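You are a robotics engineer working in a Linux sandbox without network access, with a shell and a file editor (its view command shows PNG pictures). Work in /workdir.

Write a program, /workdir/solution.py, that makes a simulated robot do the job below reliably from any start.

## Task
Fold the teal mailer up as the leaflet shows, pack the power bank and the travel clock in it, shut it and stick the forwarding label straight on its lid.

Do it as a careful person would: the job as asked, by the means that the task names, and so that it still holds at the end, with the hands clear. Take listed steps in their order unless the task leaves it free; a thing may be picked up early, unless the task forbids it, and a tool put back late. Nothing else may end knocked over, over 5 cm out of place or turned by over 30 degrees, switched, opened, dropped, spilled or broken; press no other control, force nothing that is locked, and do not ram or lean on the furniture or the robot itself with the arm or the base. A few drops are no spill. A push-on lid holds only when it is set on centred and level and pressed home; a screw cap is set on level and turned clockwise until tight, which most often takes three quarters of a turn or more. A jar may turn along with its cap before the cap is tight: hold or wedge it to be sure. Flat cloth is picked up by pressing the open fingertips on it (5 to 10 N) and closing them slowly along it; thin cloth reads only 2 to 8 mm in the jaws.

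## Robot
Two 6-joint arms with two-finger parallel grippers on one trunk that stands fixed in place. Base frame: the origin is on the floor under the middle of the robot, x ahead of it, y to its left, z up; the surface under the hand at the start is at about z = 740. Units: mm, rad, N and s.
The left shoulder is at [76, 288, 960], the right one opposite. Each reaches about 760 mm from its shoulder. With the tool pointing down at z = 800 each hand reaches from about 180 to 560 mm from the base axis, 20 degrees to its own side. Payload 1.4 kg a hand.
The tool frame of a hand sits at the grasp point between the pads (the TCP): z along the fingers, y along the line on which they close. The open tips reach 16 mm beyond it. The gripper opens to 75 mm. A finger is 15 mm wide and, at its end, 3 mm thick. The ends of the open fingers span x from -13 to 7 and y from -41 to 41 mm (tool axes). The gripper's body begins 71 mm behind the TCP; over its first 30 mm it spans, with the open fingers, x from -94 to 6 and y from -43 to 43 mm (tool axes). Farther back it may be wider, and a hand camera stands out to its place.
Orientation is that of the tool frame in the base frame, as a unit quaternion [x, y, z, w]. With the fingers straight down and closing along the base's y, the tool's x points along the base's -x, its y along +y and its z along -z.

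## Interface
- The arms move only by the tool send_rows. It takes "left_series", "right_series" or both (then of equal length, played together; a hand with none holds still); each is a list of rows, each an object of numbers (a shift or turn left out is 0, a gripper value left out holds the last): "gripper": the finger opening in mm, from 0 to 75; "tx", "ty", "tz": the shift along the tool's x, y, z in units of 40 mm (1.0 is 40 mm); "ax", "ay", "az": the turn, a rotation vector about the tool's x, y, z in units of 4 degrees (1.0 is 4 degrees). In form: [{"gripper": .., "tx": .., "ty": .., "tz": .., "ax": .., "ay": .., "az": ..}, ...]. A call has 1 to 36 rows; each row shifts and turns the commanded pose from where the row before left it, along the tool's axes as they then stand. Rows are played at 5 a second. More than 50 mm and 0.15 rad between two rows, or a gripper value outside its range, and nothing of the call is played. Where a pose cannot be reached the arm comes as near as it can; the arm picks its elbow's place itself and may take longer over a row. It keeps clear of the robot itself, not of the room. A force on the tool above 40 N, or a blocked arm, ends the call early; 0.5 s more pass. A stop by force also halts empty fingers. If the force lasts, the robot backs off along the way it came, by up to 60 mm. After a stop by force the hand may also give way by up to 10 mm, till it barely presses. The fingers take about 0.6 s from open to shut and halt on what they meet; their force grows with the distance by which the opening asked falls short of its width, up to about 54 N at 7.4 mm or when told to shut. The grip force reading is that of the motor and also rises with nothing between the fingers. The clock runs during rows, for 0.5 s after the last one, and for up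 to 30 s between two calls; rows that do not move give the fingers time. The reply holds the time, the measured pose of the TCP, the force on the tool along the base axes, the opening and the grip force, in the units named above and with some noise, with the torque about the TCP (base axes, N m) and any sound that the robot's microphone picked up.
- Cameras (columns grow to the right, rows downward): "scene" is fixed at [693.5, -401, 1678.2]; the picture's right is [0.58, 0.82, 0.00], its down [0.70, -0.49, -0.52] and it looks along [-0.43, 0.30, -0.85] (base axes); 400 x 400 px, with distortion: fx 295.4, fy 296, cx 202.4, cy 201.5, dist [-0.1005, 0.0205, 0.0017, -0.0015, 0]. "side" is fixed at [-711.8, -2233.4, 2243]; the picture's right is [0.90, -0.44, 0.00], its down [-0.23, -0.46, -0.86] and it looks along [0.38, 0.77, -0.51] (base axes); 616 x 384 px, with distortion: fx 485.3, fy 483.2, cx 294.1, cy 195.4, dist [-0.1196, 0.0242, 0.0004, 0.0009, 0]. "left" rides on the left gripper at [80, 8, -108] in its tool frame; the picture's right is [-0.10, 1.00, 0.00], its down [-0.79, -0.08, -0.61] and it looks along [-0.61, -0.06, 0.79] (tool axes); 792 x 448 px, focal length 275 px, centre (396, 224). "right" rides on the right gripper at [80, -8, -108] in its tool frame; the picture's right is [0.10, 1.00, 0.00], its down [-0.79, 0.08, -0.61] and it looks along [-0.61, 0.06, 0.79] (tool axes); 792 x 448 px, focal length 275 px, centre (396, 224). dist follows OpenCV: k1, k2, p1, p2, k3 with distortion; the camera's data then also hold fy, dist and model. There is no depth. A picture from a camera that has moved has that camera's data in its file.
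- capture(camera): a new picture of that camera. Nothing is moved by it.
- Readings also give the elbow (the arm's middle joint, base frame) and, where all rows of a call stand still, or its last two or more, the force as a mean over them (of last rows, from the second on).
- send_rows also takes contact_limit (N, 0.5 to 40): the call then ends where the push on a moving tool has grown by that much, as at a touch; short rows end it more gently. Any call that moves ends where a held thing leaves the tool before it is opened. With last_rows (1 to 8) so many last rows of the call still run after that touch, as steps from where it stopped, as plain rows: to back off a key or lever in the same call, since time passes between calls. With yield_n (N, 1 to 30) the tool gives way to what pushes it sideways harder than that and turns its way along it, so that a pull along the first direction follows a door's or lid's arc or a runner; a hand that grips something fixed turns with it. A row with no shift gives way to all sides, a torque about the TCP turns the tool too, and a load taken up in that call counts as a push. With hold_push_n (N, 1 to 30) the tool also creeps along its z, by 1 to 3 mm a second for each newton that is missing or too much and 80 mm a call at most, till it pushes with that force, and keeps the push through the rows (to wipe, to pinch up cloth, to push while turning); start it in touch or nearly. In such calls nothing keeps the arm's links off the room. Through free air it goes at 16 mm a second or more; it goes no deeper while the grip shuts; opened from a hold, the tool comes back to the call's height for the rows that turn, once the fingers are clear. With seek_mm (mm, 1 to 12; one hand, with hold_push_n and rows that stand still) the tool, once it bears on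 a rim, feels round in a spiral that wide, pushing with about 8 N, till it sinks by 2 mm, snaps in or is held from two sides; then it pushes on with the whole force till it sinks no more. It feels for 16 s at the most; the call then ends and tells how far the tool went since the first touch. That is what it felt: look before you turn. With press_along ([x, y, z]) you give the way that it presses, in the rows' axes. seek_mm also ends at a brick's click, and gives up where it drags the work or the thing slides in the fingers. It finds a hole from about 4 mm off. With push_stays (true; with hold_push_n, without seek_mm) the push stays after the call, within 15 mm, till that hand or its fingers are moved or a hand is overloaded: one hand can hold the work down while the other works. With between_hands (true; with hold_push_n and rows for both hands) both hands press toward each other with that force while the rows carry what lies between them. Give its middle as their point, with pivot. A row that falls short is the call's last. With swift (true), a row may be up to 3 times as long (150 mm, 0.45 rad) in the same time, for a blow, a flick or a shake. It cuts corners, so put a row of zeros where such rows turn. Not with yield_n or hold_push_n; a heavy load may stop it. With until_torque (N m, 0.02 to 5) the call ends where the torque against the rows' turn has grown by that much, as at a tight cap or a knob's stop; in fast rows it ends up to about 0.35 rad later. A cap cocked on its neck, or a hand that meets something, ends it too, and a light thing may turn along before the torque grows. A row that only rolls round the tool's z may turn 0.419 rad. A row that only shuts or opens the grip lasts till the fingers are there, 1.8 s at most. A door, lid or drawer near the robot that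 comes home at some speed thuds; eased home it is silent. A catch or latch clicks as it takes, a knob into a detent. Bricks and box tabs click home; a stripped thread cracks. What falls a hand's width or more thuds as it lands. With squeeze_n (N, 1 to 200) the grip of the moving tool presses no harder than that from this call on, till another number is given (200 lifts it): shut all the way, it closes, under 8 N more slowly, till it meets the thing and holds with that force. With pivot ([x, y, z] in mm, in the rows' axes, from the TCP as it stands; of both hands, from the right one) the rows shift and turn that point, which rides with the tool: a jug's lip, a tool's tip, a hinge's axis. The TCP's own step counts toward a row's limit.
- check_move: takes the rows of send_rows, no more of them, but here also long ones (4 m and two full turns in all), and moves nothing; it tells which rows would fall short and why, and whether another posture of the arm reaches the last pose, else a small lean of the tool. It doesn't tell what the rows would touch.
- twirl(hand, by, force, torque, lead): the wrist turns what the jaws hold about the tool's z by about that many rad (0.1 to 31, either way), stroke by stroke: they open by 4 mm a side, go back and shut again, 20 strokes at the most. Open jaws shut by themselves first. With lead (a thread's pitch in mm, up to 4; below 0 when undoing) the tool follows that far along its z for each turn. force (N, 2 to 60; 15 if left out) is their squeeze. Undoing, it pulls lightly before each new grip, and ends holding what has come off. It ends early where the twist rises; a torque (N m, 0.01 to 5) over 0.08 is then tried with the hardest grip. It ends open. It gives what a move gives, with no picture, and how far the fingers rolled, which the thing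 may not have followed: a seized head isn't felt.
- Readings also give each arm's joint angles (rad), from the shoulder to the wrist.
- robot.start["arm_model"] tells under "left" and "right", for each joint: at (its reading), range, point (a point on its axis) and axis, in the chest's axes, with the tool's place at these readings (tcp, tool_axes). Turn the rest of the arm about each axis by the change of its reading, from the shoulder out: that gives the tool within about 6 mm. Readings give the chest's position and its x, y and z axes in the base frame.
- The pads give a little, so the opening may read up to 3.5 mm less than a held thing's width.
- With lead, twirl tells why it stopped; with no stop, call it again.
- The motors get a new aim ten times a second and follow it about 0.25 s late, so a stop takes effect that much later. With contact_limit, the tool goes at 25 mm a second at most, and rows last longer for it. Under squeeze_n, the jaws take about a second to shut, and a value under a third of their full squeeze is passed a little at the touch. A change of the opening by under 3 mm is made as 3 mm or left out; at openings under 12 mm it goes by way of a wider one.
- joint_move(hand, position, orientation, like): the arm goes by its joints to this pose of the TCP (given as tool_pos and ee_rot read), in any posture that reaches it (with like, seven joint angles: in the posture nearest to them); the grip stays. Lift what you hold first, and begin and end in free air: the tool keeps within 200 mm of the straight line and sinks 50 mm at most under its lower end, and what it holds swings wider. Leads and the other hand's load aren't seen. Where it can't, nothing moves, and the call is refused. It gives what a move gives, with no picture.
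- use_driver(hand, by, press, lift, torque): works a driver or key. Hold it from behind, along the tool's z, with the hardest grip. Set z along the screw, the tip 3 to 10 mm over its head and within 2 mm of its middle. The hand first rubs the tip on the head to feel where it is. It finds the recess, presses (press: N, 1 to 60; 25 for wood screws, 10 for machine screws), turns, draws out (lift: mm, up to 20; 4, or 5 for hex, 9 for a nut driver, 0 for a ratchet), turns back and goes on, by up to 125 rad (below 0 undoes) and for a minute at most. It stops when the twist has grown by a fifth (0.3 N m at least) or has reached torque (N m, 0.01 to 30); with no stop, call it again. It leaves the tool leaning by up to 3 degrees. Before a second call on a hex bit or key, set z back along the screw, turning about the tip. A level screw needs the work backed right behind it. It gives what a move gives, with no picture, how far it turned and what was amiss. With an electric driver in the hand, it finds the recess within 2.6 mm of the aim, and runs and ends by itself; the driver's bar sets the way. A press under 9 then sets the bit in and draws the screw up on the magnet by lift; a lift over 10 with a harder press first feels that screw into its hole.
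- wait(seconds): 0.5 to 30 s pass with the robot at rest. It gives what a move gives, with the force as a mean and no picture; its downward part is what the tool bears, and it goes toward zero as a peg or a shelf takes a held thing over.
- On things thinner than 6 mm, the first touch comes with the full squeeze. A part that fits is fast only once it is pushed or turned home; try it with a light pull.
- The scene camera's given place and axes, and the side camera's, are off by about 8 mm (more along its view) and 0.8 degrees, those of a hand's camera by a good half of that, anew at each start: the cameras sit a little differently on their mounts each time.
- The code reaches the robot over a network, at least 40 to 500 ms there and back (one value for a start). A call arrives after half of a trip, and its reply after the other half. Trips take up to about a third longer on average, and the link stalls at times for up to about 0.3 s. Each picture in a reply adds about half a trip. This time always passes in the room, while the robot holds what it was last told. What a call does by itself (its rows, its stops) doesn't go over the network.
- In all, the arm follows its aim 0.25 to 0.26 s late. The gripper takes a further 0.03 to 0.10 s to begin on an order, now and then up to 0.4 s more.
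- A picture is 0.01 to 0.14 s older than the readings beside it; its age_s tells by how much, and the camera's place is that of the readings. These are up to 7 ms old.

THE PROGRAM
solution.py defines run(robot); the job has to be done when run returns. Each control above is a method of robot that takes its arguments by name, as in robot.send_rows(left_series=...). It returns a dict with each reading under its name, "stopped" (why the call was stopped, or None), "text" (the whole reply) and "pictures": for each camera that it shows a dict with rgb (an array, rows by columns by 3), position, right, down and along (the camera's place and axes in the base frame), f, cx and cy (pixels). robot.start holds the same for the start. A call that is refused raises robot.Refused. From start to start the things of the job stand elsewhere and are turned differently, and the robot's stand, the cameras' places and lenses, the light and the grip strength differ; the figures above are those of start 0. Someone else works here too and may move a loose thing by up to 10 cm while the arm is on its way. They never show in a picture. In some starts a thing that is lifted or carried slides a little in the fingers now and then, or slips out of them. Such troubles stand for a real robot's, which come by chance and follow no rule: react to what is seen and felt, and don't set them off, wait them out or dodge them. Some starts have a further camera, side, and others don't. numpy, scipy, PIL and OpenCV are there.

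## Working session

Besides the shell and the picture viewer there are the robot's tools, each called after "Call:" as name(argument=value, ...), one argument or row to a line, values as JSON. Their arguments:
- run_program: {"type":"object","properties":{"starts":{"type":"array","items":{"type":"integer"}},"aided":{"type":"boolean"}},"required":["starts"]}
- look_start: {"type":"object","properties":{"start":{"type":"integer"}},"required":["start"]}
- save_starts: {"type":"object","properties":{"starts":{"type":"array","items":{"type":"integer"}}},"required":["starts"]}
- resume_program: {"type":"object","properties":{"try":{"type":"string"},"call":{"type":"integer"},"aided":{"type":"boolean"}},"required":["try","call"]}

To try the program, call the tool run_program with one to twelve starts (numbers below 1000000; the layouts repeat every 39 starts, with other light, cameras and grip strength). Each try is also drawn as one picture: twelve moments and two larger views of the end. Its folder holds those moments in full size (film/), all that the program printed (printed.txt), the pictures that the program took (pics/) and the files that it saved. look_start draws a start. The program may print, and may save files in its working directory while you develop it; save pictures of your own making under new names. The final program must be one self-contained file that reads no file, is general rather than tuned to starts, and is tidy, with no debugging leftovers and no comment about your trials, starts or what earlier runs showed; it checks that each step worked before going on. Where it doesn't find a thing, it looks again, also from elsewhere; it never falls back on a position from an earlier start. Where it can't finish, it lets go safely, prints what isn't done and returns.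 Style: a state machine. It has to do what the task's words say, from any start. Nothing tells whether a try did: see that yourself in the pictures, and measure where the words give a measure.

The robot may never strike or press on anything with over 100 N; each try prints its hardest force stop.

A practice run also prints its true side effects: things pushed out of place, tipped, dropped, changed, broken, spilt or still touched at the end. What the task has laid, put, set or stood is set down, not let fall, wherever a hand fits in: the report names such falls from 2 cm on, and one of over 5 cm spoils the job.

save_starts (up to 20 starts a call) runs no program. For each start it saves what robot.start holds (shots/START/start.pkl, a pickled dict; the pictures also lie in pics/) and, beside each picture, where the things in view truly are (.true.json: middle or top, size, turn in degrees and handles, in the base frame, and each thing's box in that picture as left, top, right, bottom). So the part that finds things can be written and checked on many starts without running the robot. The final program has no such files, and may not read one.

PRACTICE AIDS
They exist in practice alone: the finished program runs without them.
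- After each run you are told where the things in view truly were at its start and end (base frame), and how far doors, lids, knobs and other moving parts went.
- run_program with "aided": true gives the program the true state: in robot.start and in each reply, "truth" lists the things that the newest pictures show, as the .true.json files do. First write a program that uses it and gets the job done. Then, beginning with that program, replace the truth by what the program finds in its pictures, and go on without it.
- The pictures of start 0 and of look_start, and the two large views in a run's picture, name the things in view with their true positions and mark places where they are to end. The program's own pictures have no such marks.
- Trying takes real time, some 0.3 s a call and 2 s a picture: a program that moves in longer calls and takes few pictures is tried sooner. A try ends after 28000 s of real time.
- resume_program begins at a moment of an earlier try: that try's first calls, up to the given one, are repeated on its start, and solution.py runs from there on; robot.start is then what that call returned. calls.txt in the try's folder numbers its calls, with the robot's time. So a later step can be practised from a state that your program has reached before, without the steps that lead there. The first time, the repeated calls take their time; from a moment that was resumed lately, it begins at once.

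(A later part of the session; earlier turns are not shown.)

View /workdir/tmp/scene1.png

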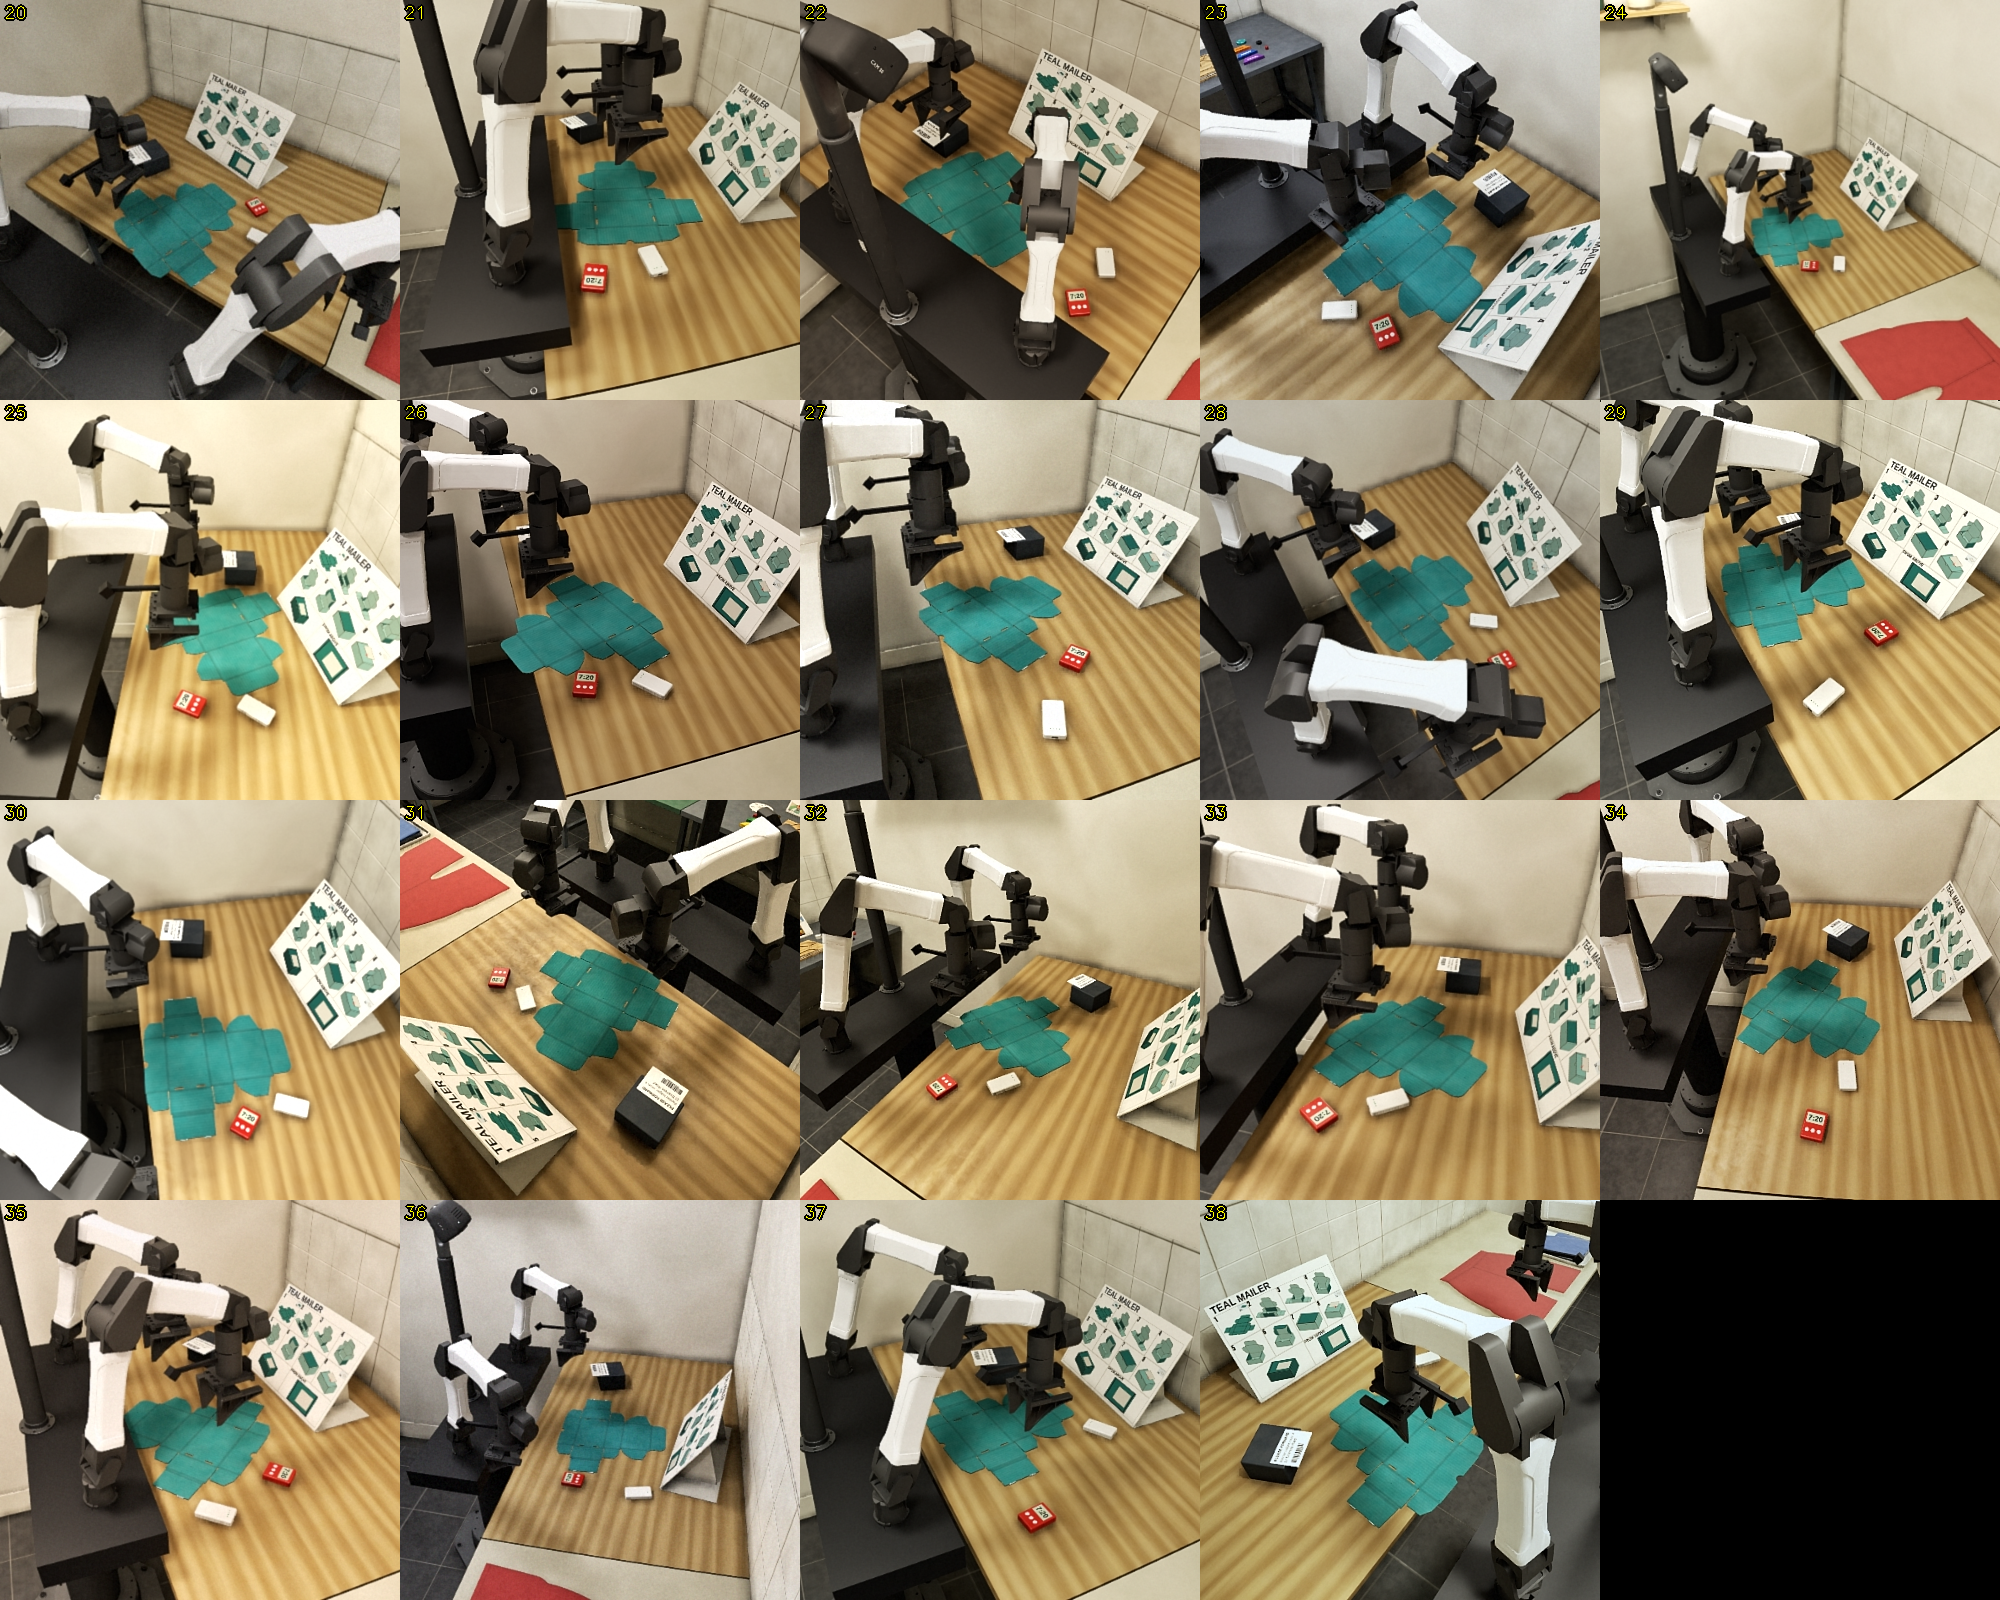

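View /workdir/tmp/a.png

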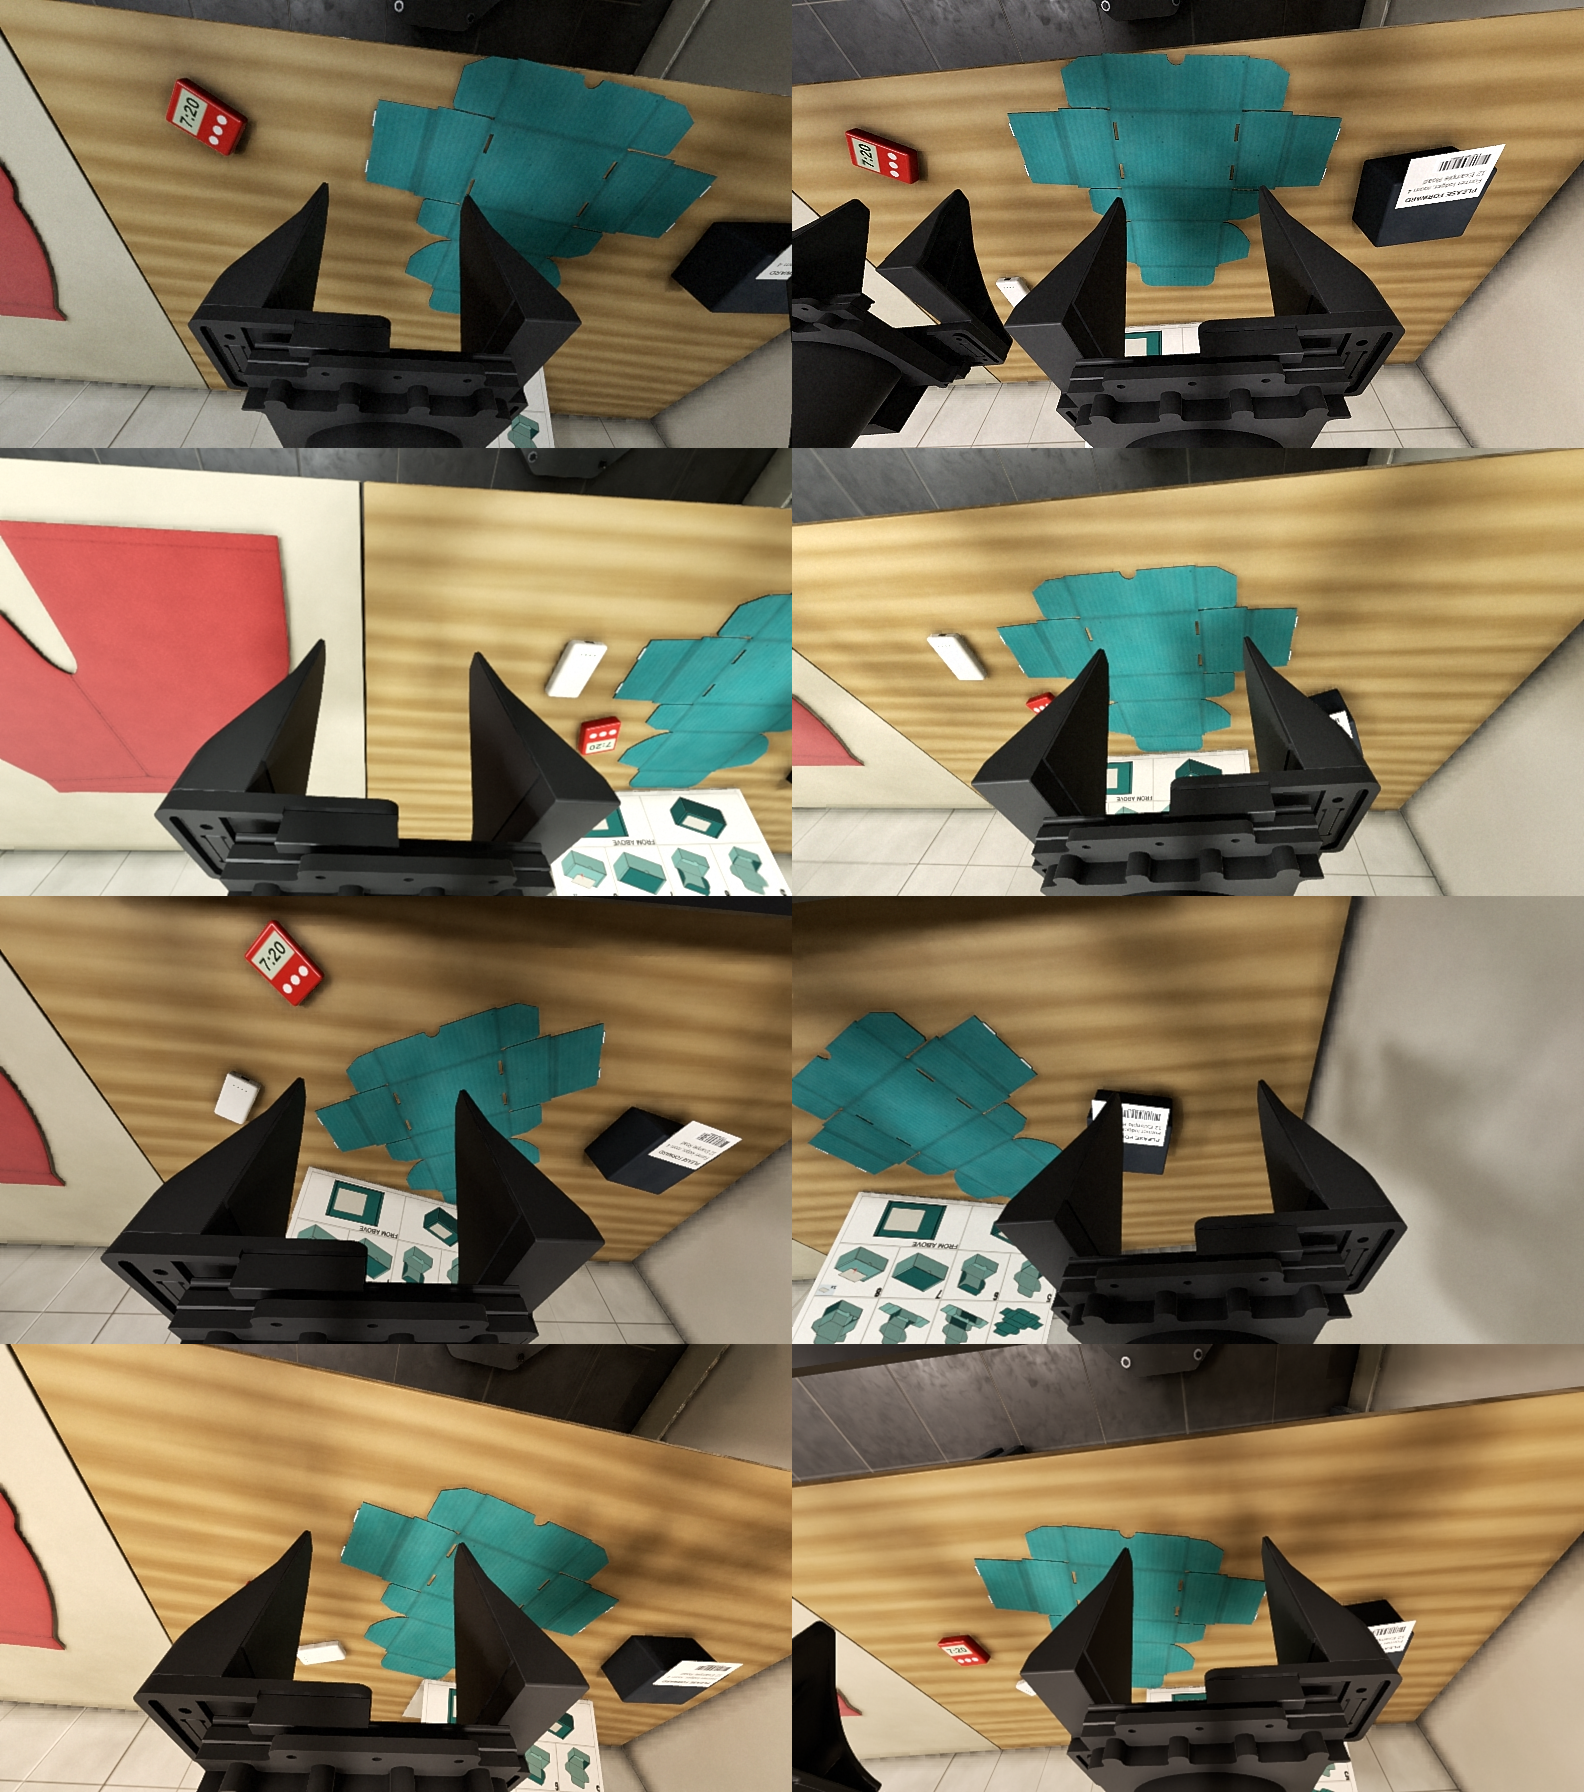

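```bash
cd /workdir; python3 -c "
import json,glob,math,numpy as np,collections
A=collections.defaultdict(list)
for s in range(39):
    T={}
    for f in glob.glob(f'shots/{s}/pics/*.true.json'):
        for t in json.load(open(f))['things']: T[t['name']]=t
    m=T['teal mailer'];c=np.array(m['centre'][:2]);a=math.radians(m['yaw'])
    R=np.array([[math.cos(a),-math.sin(a)],[math.sin(a),math.cos(a)]])
    for n,t in T.items():
        if 'pivot' in t:
            v=list(R.T@(np.array(t['centre'][:2])-c))+list(R.T@(np.array(t['pivot'][:2])-c))+list(R.T@np.array(t['axis'][:2]))+t['shut_open']+[t['now']]
            if 'handles' in t: v+=list(R.T@(np.array(t['handles'][0][:2])-c))
            A[n].append(v)
        if n=='teal mailer inside': A[n].append(list(R.T@(np.array(t['top'][:2])-c))+t['size'])
    if 'label feeder' in T: print(s,T['label feeder'],T['forwarding label'])
np.set_printoptions(precision=1,suppress=True,linewidth=200)
for n,v in sorted(A.items()):
    v=np.array(v);print(n,len(v),v.mean(0),v.std(0).max().round(1))
"

```

```text
4 {'name': 'label feeder', 'centre': [343.0, 456.0, 777.0], 'size': [120.0, 118.0, 75.0], 'yaw': -109.0, 'tilt': 0, 'foot_top_z': [740.0, 815.0], 'box': [518, 0, 759, 127]} {'name': 'forwarding label', 'centre': [298.0, 472.0, 815.0], 'size': [100.0, 70.0, 0.0], 'yaw': -109.0, 'tilt': 0, 'foot_top_z': [815.0, 816.0], 'box': [612, 0, 751, 34]}
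7 {'name': 'label feeder', 'centre': [476.0, 352.0, 777.0], 'size': [120.0, 118.0, 75.0], 'yaw': -106.0, 'tilt': 0, 'foot_top_z': [740.0, 815.0], 'box': [295, 193, 381, 279]} {'name': 'forwarding label', 'centre': [430.0, 365.0, 815.0], 'size': [100.0, 70.0, 0.0], 'yaw': -106.0, 'tilt': 0, 'foot_top_z': [815.0, 816.0], 'box': [300, 204, 377, 250]}
11 {'name': 'label feeder', 'centre': [321.0, 381.0, 777.0], 'size': [120.0, 118.0, 75.0], 'yaw': -94.0, 'tilt': 0, 'foot_top_z': [740.0, 815.0], 'box': [282, 91, 422, 214]} {'name': 'forwarding label', 'centre': [273.0, 384.0, 815.0], 'size': [100.0, 70.0, 0.0], 'yaw': -94.0, 'tilt': 0, 'foot_top_z': [815.0, 816.0], 'box': [282, 65, 413, 152]}
22 {'name': 'label feeder', 'centre': [493.0, 374.0, 777.0], 'size': [120.0, 118.0, 75.0], 'yaw': -94.0, 'tilt': 0, 'foot_top_z': [740.0, 815.0], 'box': [442, 164, 558, 266]} {'name': 'forwarding label', 'centre': [445.0, 377.0, 815.0], 'size': [100.0, 70.0, 0.0], 'yaw': -94.0, 'tilt': 0, 'foot_top_z': [815.0, 816.0], 'box': [460, 164, 559, 225]}
25 {'name': 'label feeder', 'centre': [559.0, 355.0, 777.0], 'size': [120.0, 118.0, 75.0], 'yaw': -93.0, 'tilt': 0, 'foot_top_z': [740.0, 815.0], 'box': [460, 219, 567, 310]} {'name': 'forwarding label', 'centre': [511.0, 358.0, 815.0], 'size': [100.0, 70.0, 0.0], 'yaw': -93.0, 'tilt': 0, 'foot_top_z': [815.0, 816.0], 'box': [534, 235, 568, 258]}
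36 {'name': 'label feeder', 'centre': [448.0, 372.0, 777.0], 'size': [120.0, 118.0, 75.0], 'yaw': -72.0, 'tilt': 0, 'foot_top_z': [740.0, 815.0], 'box': [545, 136, 685, 253]} {'name': 'forwarding label', 'centre': [403.0, 357.0, 815.0], 'size': [100.0, 70.0, 0.0], 'yaw': -72.0, 'tilt': 0, 'foot_top_z': [815.0, 816.0], 'box': [575, 137, 684, 216]}
teal mailer back wall 30 [ 0.  88.1 -0.  56.5  1.   0.  90.   0.   0. ] 0.7
teal mailer front wall 36 [ -0.  -87.6   0.  -56.4  -1.   -0.   90.    0.    0. ] 0.6
teal mailer inside 39 [  0.   4. 132.  86.] 0.4
teal mailer left back ear 25 [-110.1   86.6  -85.    88.5   -0.     1.    90.     0.     0.  -129.5   82.8] 0.8
teal mailer left front ear 34 [-109.9  -86.8  -84.9  -88.9   -0.     1.    90.     0.     0.  -129.4  -82.9] 0.7
teal mailer left inner wall 25 [-189.2   -0.1 -158.1   -0.2   -0.     1.    90.     0.     0.  -212.4   -0.2] 1.1
teal mailer left lid wing 14 [-100.6  174.5  -77.4  172.5   -0.     1.    90.     0.     0.  -123.3  186. ] 1.2
teal mailer left outer wall 35 [-120.    -0.1  -88.3   -0.1   -0.     1.    90.     0.     0. ] 0.8
teal mailer left wall top 34 [-154.9   -0.2 -151.3   -0.2   -0.     1.    90.     0.     0. ] 0.9
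teal mailer lid 13 [ -0.  174.6  -0.  119.5   1.    0.   90.    0.    0. ] 1.1
teal mailer right back ear 26 [110.1  86.6  84.9  88.8   0.   -1.   90.    0.    0.  129.4  82.8] 0.7
teal mailer right front ear 31 [110.  -86.7  84.8 -88.6   0.   -1.   90.    0.    0.  129.4 -82.7] 0.8
teal mailer right inner wall 25 [189.1  -0.  158.2  -0.1   0.   -1.   90.    0.    0.  212.4   0.1] 1.2
teal mailer right lid wing 16 [100.2 174.9  77.  172.9   0.   -1.   90.    0.    0.  123.  186.4] 1.3
teal mailer right outer wall 35 [120.1   0.   88.2   0.1   0.   -1.   90.    0.    0. ] 0.8
teal mailer right wall top 33 [154.9   0.  151.3   0.1   0.   -1.   90.    0.    0. ] 1.0
teal mailer tuck flap 11 [ -0.2 257.   -0.2 229.    1.    0.   90.    0.    0.   -0.2 277.3] 1.5
```

Call:
look_start(
  start=3,
)

```text
clock: 0.0
left_tool_pos: [304.5, 138.5, 979.3]
left_ee_rot: [0.004, 1.0, 0.004, 0.001]
left_contact_force: [0.4, -0.2, 0.5]
left_torque: [0.02, 0.01, -0.04]
left_grip_width: 75.1
left_gripper_force: 0.0
left_joint angles: [0.515, 0.223, 0.0, 1.58, 1.34, 1.578, 0.504]
left_elbow: [128.0, 260.9, 1217.0]
right_tool_pos: [326.2, -520.6, 955.0]
right_ee_rot: [0.007, 1.0, -0.007, 0.002]
right_contact_force: [0.0, -0.1, 0.1]
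right_torque: [-0.01, -0.01, 0.02]
right_grip_width: 75.1
right_gripper_force: 0.1
right_joint angles: [-0.614, 0.414, 0.0, 1.421, 1.295, 1.58, -0.602]
right_elbow: [162.9, -373.1, 1202.1]
chest position: [-0.1, -0.1, 959.9]
chest axes: [[1.0, -0.0004, 0.0], [0.0004, 1.0, 0.0], [0.0, 0.0, 1.0]]
pictures: runs/003_start3/pics/000_scene.png, runs/003_start3/pics/000_right.png, runs/003_start3/pics/000_left.png, runs/003_start3/pics/000_side.png
```

```bash
cd /workdir; cat > solution.py <<'E'
import numpy as np, os, sys, time, pickle
from scipy.spatial.transform import Rotation as Rot

def pose(r, h):
    return np.array(r[h+'_tool_pos']), Rot.from_quat(r[h+'_ee_rot']).as_matrix()

def rows_to(p0, R0, p1, R1, step=30, ang=0.1, grip=None):
    rv = Rot.from_matrix(R0.T @ R1).as_rotvec()
    n = int(max(1, np.ceil(np.linalg.norm(p1-p0)/step), np.ceil(np.linalg.norm(rv)/ang)))
    rows = []
    R = R0
    for i in range(n):
        d = R.T @ (p1-p0)/n/40
        a = np.degrees(rv/n)/4
        row = dict(tx=d[0], ty=d[1], tz=d[2], ax=a[0], ay=a[1], az=a[2])
        if grip is not None: row['gripper'] = grip
        rows.append({k: float(v) for k, v in row.items()})
        R = R @ Rot.from_rotvec(rv/n).as_matrix()
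    return rows

DOWN = np.diag([-1., 1, -1])
def run(robot):
    print(os.getcwd(), os.listdir('.'), sys.version, [a for a in dir(robot) if not a.startswith('_')])
    r = robot.start
    print(r.keys())
    p, R = pose(r, 'left')
    cmd = (p, R)
    def go(p1, R1, grip=None):
        nonlocal cmd, r
        r = robot.send_rows(left_series=rows_to(*cmd, np.array(p1, float), R1, grip=grip))
        cmd = (np.array(p1, float), R1)
        q, Q = pose(r, 'left')
        print('cmd', p1, 'err', (q-p1).round(1), np.degrees(Rot.from_matrix(Q @ R1.T).as_rotvec()).round(2), r['clock'], list(r['pictures']))
    go([400, 138, 980], DOWN)
    print(r['text'])
    print(r.keys())
    for i in range(3):
        r = robot.send_rows(left_series=[{}]); print(pose(r, 'left')[0], r['clock'])
    Ry = lambda a: Rot.from_euler('y', -a, degrees=True).as_matrix()
    go([600, 138, 1030], Ry(40) @ DOWN)
    robot.capture(camera='left')
    go([700, 100, 1030], Ry(50) @ DOWN)
    robot.capture(camera='left')
    go([740, 100, 1060], Ry(50) @ DOWN)
    robot.capture(camera='left')
    go([740, 0, 1060], Ry(50) @ DOWN)
    c = robot.capture(camera='left')
    print(c.keys(), c['text'])
    go([400, 138, 980], DOWN)
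    c = robot.check_move(left_series=[{'tx': -20.0}])
    print(c)
E
```

```text
(no output)
```

Call:
run_program(
  starts=[3],
  aided=true,
)

```text
start 3: the program ran to its end; ended at 13 s after 14 calls; force stops 0; side effects: none; picture: runs/004_start3/film.png
truly, at the start (base frame, mm): teal mailer middle [458.0, 48.0, 741.0], turned -90.0 degrees; power bank middle [457.0, -260.0, 748.0], turned -92.0 degrees; teal mailer inside top [462.0, 48.0, 743.0], turned -90.0 degrees; travel clock middle [588.0, -161.0, 749.0], turned -71.0 degrees; forwarding label middle [588.0, 305.0, 815.0], turned -66.0 degrees; teal mailer left front ear middle [371.0, 157.0, 741.0], turned to -0.0 degrees (shut 90.0, open 0.0); teal mailer front wall middle [371.0, 47.0, 741.0], turned to 0.0 degrees (shut 90.0, open 0.0); teal mailer left outer wall middle [457.0, 168.0, 741.0], turned to -0.0 degrees (shut 90.0, open 0.0); teal mailer left wall top middle [457.0, 203.0, 741.0], turned to -0.0 degrees (shut 90.0, open 0.0); teal mailer left inner wall middle [457.0, 237.0, 741.0], turned to 0.0 degrees (shut 90.0, open 0.0); teal mailer right front ear middle [373.0, -63.0, 741.0], turned to -0.0 degrees (shut 90.0, open 0.0); teal mailer left back ear middle [544.0, 159.0, 741.0], turned to 0.0 degrees (shut 90.0, open 0.0); teal mailer right outer wall middle [459.0, -72.0, 741.0], turned to -0.0 degrees (shut 90.0, open 0.0); teal mailer back wall middle [546.0, 49.0, 741.0], turned to -0.0 degrees (shut 90.0, open 0.0); teal mailer right wall top middle [460.0, -107.0, 741.0], turned to -0.0 degrees (shut 90.0, open 0.0); teal mailer right back ear middle [546.0, -61.0, 741.0], turned to -0.0 degrees (shut 90.0, open 0.0)
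truly, at the end (base frame, mm): teal mailer middle [458.0, 48.0, 741.0], turned -90.0 degrees; power bank middle [457.0, -260.0, 748.0], turned -92.0 degrees; teal mailer inside top [462.0, 48.0, 743.0], turned -90.0 degrees; travel clock middle [588.0, -161.0, 749.0], turned -71.0 degrees; forwarding label middle [588.0, 305.0, 815.0], turned -66.0 degrees; teal mailer left front ear middle [371.0, 157.0, 741.0], turned to -0.0 degrees (shut 90.0, open 0.0); teal mailer left inner wall middle [457.0, 237.0, 741.0], turned to 0.0 degrees (shut 90.0, open 0.0); teal mailer left wall top middle [457.0, 203.0, 741.0], turned to -0.0 degrees (shut 90.0, open 0.0); teal mailer left outer wall middle [457.0, 168.0, 741.0], turned to -0.0 degrees (shut 90.0, open 0.0); teal mailer front wall middle [371.0, 47.0, 741.0], turned to 0.0 degrees (shut 90.0, open 0.0); teal mailer left back ear middle [544.0, 159.0, 741.0], turned to 0.0 degrees (shut 90.0, open 0.0); teal mailer right front ear middle [373.0, -63.0, 741.0], turned to -0.0 degrees (shut 90.0, open 0.0); label feeder middle [632.0, 325.0, 777.0], turned -66.0 degrees; teal mailer back wall middle [546.0, 49.0, 741.0], turned to -0.0 degrees (shut 90.0, open 0.0); teal mailer right inner wall middle [460.0, -141.0, 741.0], turned to 0.0 degrees (shut 90.0, open 0.0)
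truly, parts that move: teal mailer left front ear turns from 90 (shut) to 0 (open) degrees: -0 at the start, -0 to -0 on the way, -0 at the end; teal mailer front wall turns from 90 (shut) to 0 (open) degrees: 0 at the start, 0 to 0 on the way, 0 at the end; teal mailer left outer wall turns from 90 (shut) to 0 (open) degrees: -0 at the start, -0 to -0 on the way, -0 at the end; teal mailer left wall top turns from 90 (shut) to 0 (open) degrees: -0 at the start, -0 to -0 on the way, -0 at the end; teal mailer left inner wall turns from 90 (shut) to 0 (open) degrees: 0 at the start, 0 to 0 on the way, 0 at the end; teal mailer right front ear turns from 90 (shut) to 0 (open) degrees: -0 at the start, -0 to -0 on the way, -0 at the end; teal mailer left back ear turns from 90 (shut) to 0 (open) degrees: 0 at the start, 0 to 0 on the way, 0 at the end; teal mailer right outer wall turns from 90 (shut) to 0 (open) degrees: -0 at the start, -0 to -0 on the way, -0 at the end
 'size': [46.0, 88.0, 17.0], 'yaw': -92.0, 'tilt': 0, 'foot_top_z': [740.0, 757.0]}, {'name': 'teal mailer inside', 'top': [462.0, 48.0, 743.0], 'size': [132.0, 86.0], 'yaw': -90.0}, {'name': 'travel clock', 'centre': [588.0, -161.0, 749.0], 'size': [54.0, 72.0, 18.0], 'yaw': -71.0, 'tilt': 0, 'foot_top_z': [740.0, 758.0]}, {'name': 'forwarding label', 'centre': [588.0, 305.0, 815.0], 'size': [100.0, 70.0, 0.0], 'yaw': -66.0, 'tilt': 0, 'foot_top_z': [815.0, 816.0]}, {'name': 'teal mailer left front ear', 'centre': [371.0, 157.0, 741.0], 'handles': [[374.0, 177.0, 741.0]], 'moves': 'turns', 'axis': [1.0, 0.01, 0.0], 'pivot': [369.0, 132.0, 741.0], 'now': -0.0, 'shut_open': [90.0, 0.0]}, {'name': 'teal mailer left inner wall', 'centre': [457.0, 237.0, 741.0], 'handles': [[456.0, 261.0, 741.0]], 'moves': 'turns',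 'axis': [1.0, 0.01, 0.0], 'pivot': [457.0, 206.0, 741.0], 'now': 0.0, 'shut_open': [90.0, 0.0]}, {'name': 'teal mailer left wall top', 'centre': [457.0, 203.0, 741.0], 'moves': 'turns', 'axis': [1.0, 0.01, 0.0], 'pivot': [457.0, 199.0, 741.0], 'now': -0.0, 'shut_open': [90.0, 0.0]}, {'name': 'teal mailer left outer wall', 'centre': [457.0, 168.0, 741.0], 'moves': 'turns', 'axis': [1.0, 0.01, 0.0], 'pivot': [457.0, 136.0, 741.0], 'now': -0.0, 'shut_open': [90.0, 0.0]}, {'name': 'teal mailer front wall', 'centre': [371.0, 47.0, 741.0], 'moves': 'turns', 'axis': [-0.01, 1.0, 0.0], 'pivot': [402.0, 48.0, 741.0], 'now': 0.0, 'shut_open': [90.0, 0.0]}, {'name': 'teal mailer left back ear', 'centre': [544.0, 159.0, 741.0], 'handles': [[540.0, 178.0, 741.0]], 'moves': 'turns', 'axis': [1.0, 0.01, 0.0], 'pivot': [546.0, 134.0, 741.0], 'now': 0.0, 'shut_open': [90.0, 0.0]}, {'name': 'teal mailer right front ear', 'centre': [373.0, -63.0, 741.0], 'handles': [[377.0, -82.0, 741.0]], 'moves': 'turns', 'axis': [-1.0, -0.01, 0.0], 'pivot': [370.0, -37.0, 741.0], 'now': -0.0, 'shut_open': [90.0, 0.0]}, {'name': 'label feeder', 'centre': [632.0, 325.0, 777.0], 'size': [120.0, 118.0, 75.0], 'yaw': -66.0, 'tilt': 0, 'foot_top_z': [740.0, 815.0]}, {'name': 'teal mailer back wall', 'centre': [546.0, 49.0, 741.0], 'moves': 'turns', 'axis': [0.01, -1.0, 0.0], 'pivot': [515.0, 49.0, 741.0], 'now': -0.0, 'shut_open': [90.0, 0.0]}, {'name': 'teal mailer right inner wall', 'centre': [460.0, -141.0, 741.0], 'handles': [[460.0, -164.0, 741.0]], 'moves': 'turns', 'axis': [-1.0, -0.01, 0.0], 'pivot': [460.0, -110.0, 741.0], 'now': 0.0, 'shut_open': [90.0, 0.0]}], 'pictures': {}}
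```

```bash
cd /workdir; ls -R runs/004_start3 | head -50; cut -c1-1500 runs/004_start3/printed.txt; cat runs/004_start3/calls.txt | cut -c1-300
```

```text
runs/004_start3:
calls.txt
film
film.png
pics
printed.txt
solution.py

runs/004_start3/film:
00_0s.png
01_0s.png
02_6s.png
03_6s.png
04_6s.png
05_6s.png
06_13s.png
07_13s.png
08_13s.png
09_13s.png
10_13s.png
11_13s.png

runs/004_start3/pics:
000_left.json
000_left.png
000_right.json
000_right.png
000_scene.json
000_scene.png
000_side.json
000_side.png
007_left.json
007_left.png
009_left.json
009_left.png
011_left.json
011_left.png
013_left.json
013_left.png
/workdir/runs/004_start3 ['.link', 'solution.py', 'printed.txt', 'pics'] 3.13.15 (main, Aug  5 2026, 12:25:43) [GCC 15.3.0] ['Refused', 'start']
dict_keys(['stopped', 'text', 'clock', 'left_tool_pos', 'left_ee_rot', 'left_contact_force', 'left_torque', 'left_grip_width', 'left_gripper_force', 'left_joint angles', 'left_elbow', 'right_tool_pos', 'right_ee_rot', 'right_contact_force', 'right_torque', 'right_grip_width', 'right_gripper_force', 'right_joint angles', 'right_elbow', 'chest position', 'chest axes', 'truth', 'pictures', 'arm_model'])
cmd [400, 138, 980] err [ 1.4 -2.5  1.6] [-0.23 -1.6   0.46] 1.4 []
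clock: 1.4
left_tool_pos: [401.4, 135.5, 981.6]
left_ee_rot: [-0.004, 1.0, -0.002, 0.014]
left_contact_force: [-6.0, 1.5, -2.5]
left_torque: [0.02, -0.02, 0.04]
left_grip_width: 75.1
left_gripper_force: 0.0
left_joint angles: [0.405, 0.578, 0.0, 1.068, 1.471, 1.578, 0.414]
left_elbow: [211.2, 235.1, 1180.8]
right_tool_pos: [326.3, -520.8, 955.0]
right_ee_rot: [0.007, 1.0, -0.007, 0.002]
right_contact_force: [0.5, -0.4, -0.2]
right_torque: [-0.02, -0.01, 0.03]
right_grip_width: 75.1
right_gripper_force: 0.1
right_joint angles: [-0.616, 0.414, 0.0, 1.421, 1.295, 1.581, -0.602]
right_elbow: [162.9, -373.1, 1202.1]
left joints allow a turn about the tool's z of: [2.443, -1.571]
chest position: [-0.1, -0.1, 959.9]
chest axes: [[1.0, 0.0, 0.0], [0.0, 1.0, 0.0], [0.0, 0.0, 1.0]]
dict_keys(['stopped', 'text', 'clock', 'left_tool_pos', 'left_ee_rot', 'left_contact_force', 'left_torque', 'left_grip_width', 'left_gripper_force', 'left_joint angles', 'left_elbow', 'right_tool_pos', 'right_ee_rot', 'right_contact_force', 'right_torque', 'right_grip_width', 'right_gripper_force', 'right_joint angles', 'right_elbow', "left joints allow a turn about the tool's z of", 'chest position', 'chest axes', 'truth', 'pictures'])
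[398.3 137.3 983. ] 2.2
[398.3 137.3 983.1] 3.0
[398.4 137.3 983.1] 3.9
cmd [600, 138, 1030] err [-11.9  -0.7   0.7] [-0.5   2.19 -0.3 ] 5.9 []
cmd [700, 100, 1030] err [-92.3  32.4  10.4] [-1.5   7.69 -0.32] 7.0 []
cmd [740, 100, 1060] err [-133.    32.6  -15.9] [-1.5   7.44 -0.32] 8.2 []
cmd [740, 0, 1060] err [-133.7  130.8  -20.8] [-1.05  8.06 -0.74] 9.1 []
dict_keys(['stopped', 'text', 'taken', 'truth', 'pictures']) taken
cmd [400, 138, 980] err [-136.6  128.4   19.4] [0.92 8.49 0.  ] 12.5 []
{'stopped': None, 'text': 'left hand would fall short: row 1 (row 1: joint 4 at its end (1 is at the shoulder); short by 700.0 mm and 0.0 rad; no clear posture reaches the last pose from here)', 'left hand would fall short': 'row 1 (row 1: joint 4 at its end (1 is at the shoulder); short by 700.0 mm and 0.0 rad; no clear posture reaches the last pose from here)', 'truth': [{'name': 'teal mailer', 'centre': [458.0, 48.0, 741.0], 'size': [176.0, 113.0, 3.0], 'yaw': -90.0, 'tilt': 0, 'foot_top_z': [740.0, 743.0]}, {'name': 'power bank', 'centre': [457.0, -260.0, 748.0], 'size': [46.0, 88.0, 17.0], 'yaw': -92.0, 'tilt': 0, 'foot_top_z': [740.0, 757.0]}, {'name': 'teal mailer inside', 'top': [462.0, 48.0, 743.0], 'size': [132.0, 86.0], 'yaw': -90.0}, {'name': 'travel clock', 'centre': [588.0, -161.0, 749.0], 'size': [54.0, 72.0, 18.0], 'yaw': -71.0, 'tilt': 0, 'foot_top_z': [740.0, 758.0]}, {'name': 'forwarding label', 'centre': [588.0, 305.0, 815.0], 'size': [100.0, 70.0, 0.0], 'yaw': -66.0, 'tilt': 0, 'foot_top_z': [815.0, 816.0]}, {'name': 'teal mailer left front ear', 'centre': [371.0, 157.0, 741.0], 'handles': [[374.0, 177.0, 741.0]], 'moves': 'turns', 'axis': [1.0, 0.01, 0.0], 'pivot': [369.0, 132.0, 741.0], 'now': -0.0, 'shut_open': [90.0, 0.0]}, {'name': 'teal mailer left inner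 wall', 'centre': [457.0, 237.0, 741.0], 'handles': [[456.0, 261.0, 741.0]], 'moves': 'turns', 'axis': [1.0, 0.01, 0.0], 'pivot': [457.0, 206.0, 741.0], 'now': 0.0, 'shut_open': [90.0, 0.0]}, {'name'
1 1.4 s send_rows
2 2.2 s send_rows
3 3.0 s send_rows
4 3.9 s send_rows
5 5.9 s send_rows
6 6.0 s capture
7 7.0 s send_rows
8 7.1 s capture
9 8.2 s send_rows
10 8.3 s capture
11 9.1 s send_rows
12 9.2 s capture
13 12.5 s send_rows
14 12.6 s check_move
```

View /workdir/runs/004_start3/film.png

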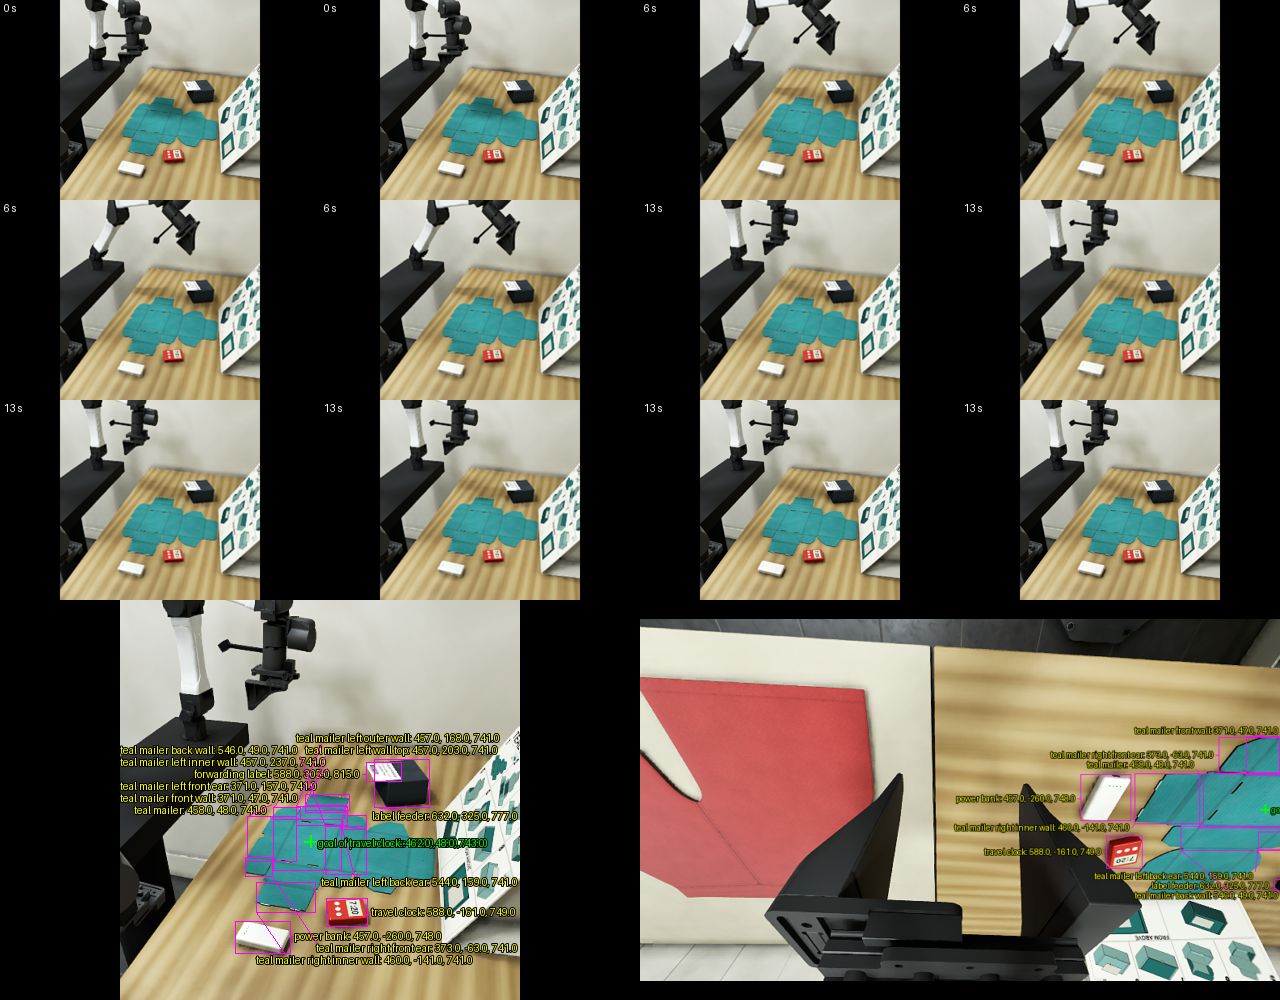

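```bash
cd /workdir; python3 -c "
import cv2
im=cv2.imread('runs/004_start3/pics/007_left.png')
im=cv2.rotate(im,cv2.ROTATE_180)
cv2.imwrite('tmp/a.png',cv2.resize(im,None,fx=2,fy=2,interpolation=cv2.INTER_CUBIC))
"; cat runs/004_start3/pics/007_left.json
```

```text
{"position": [461.3, 145.9, 1063.9], "right": [0.0807, 0.9953, 0.0529], "down": [0.2416, -0.071, 0.9678], "along": [0.967, -0.0653, -0.2463], "f": 275.2, "cx": 396.0, "cy": 224.0, "age_s": 0.055}
```

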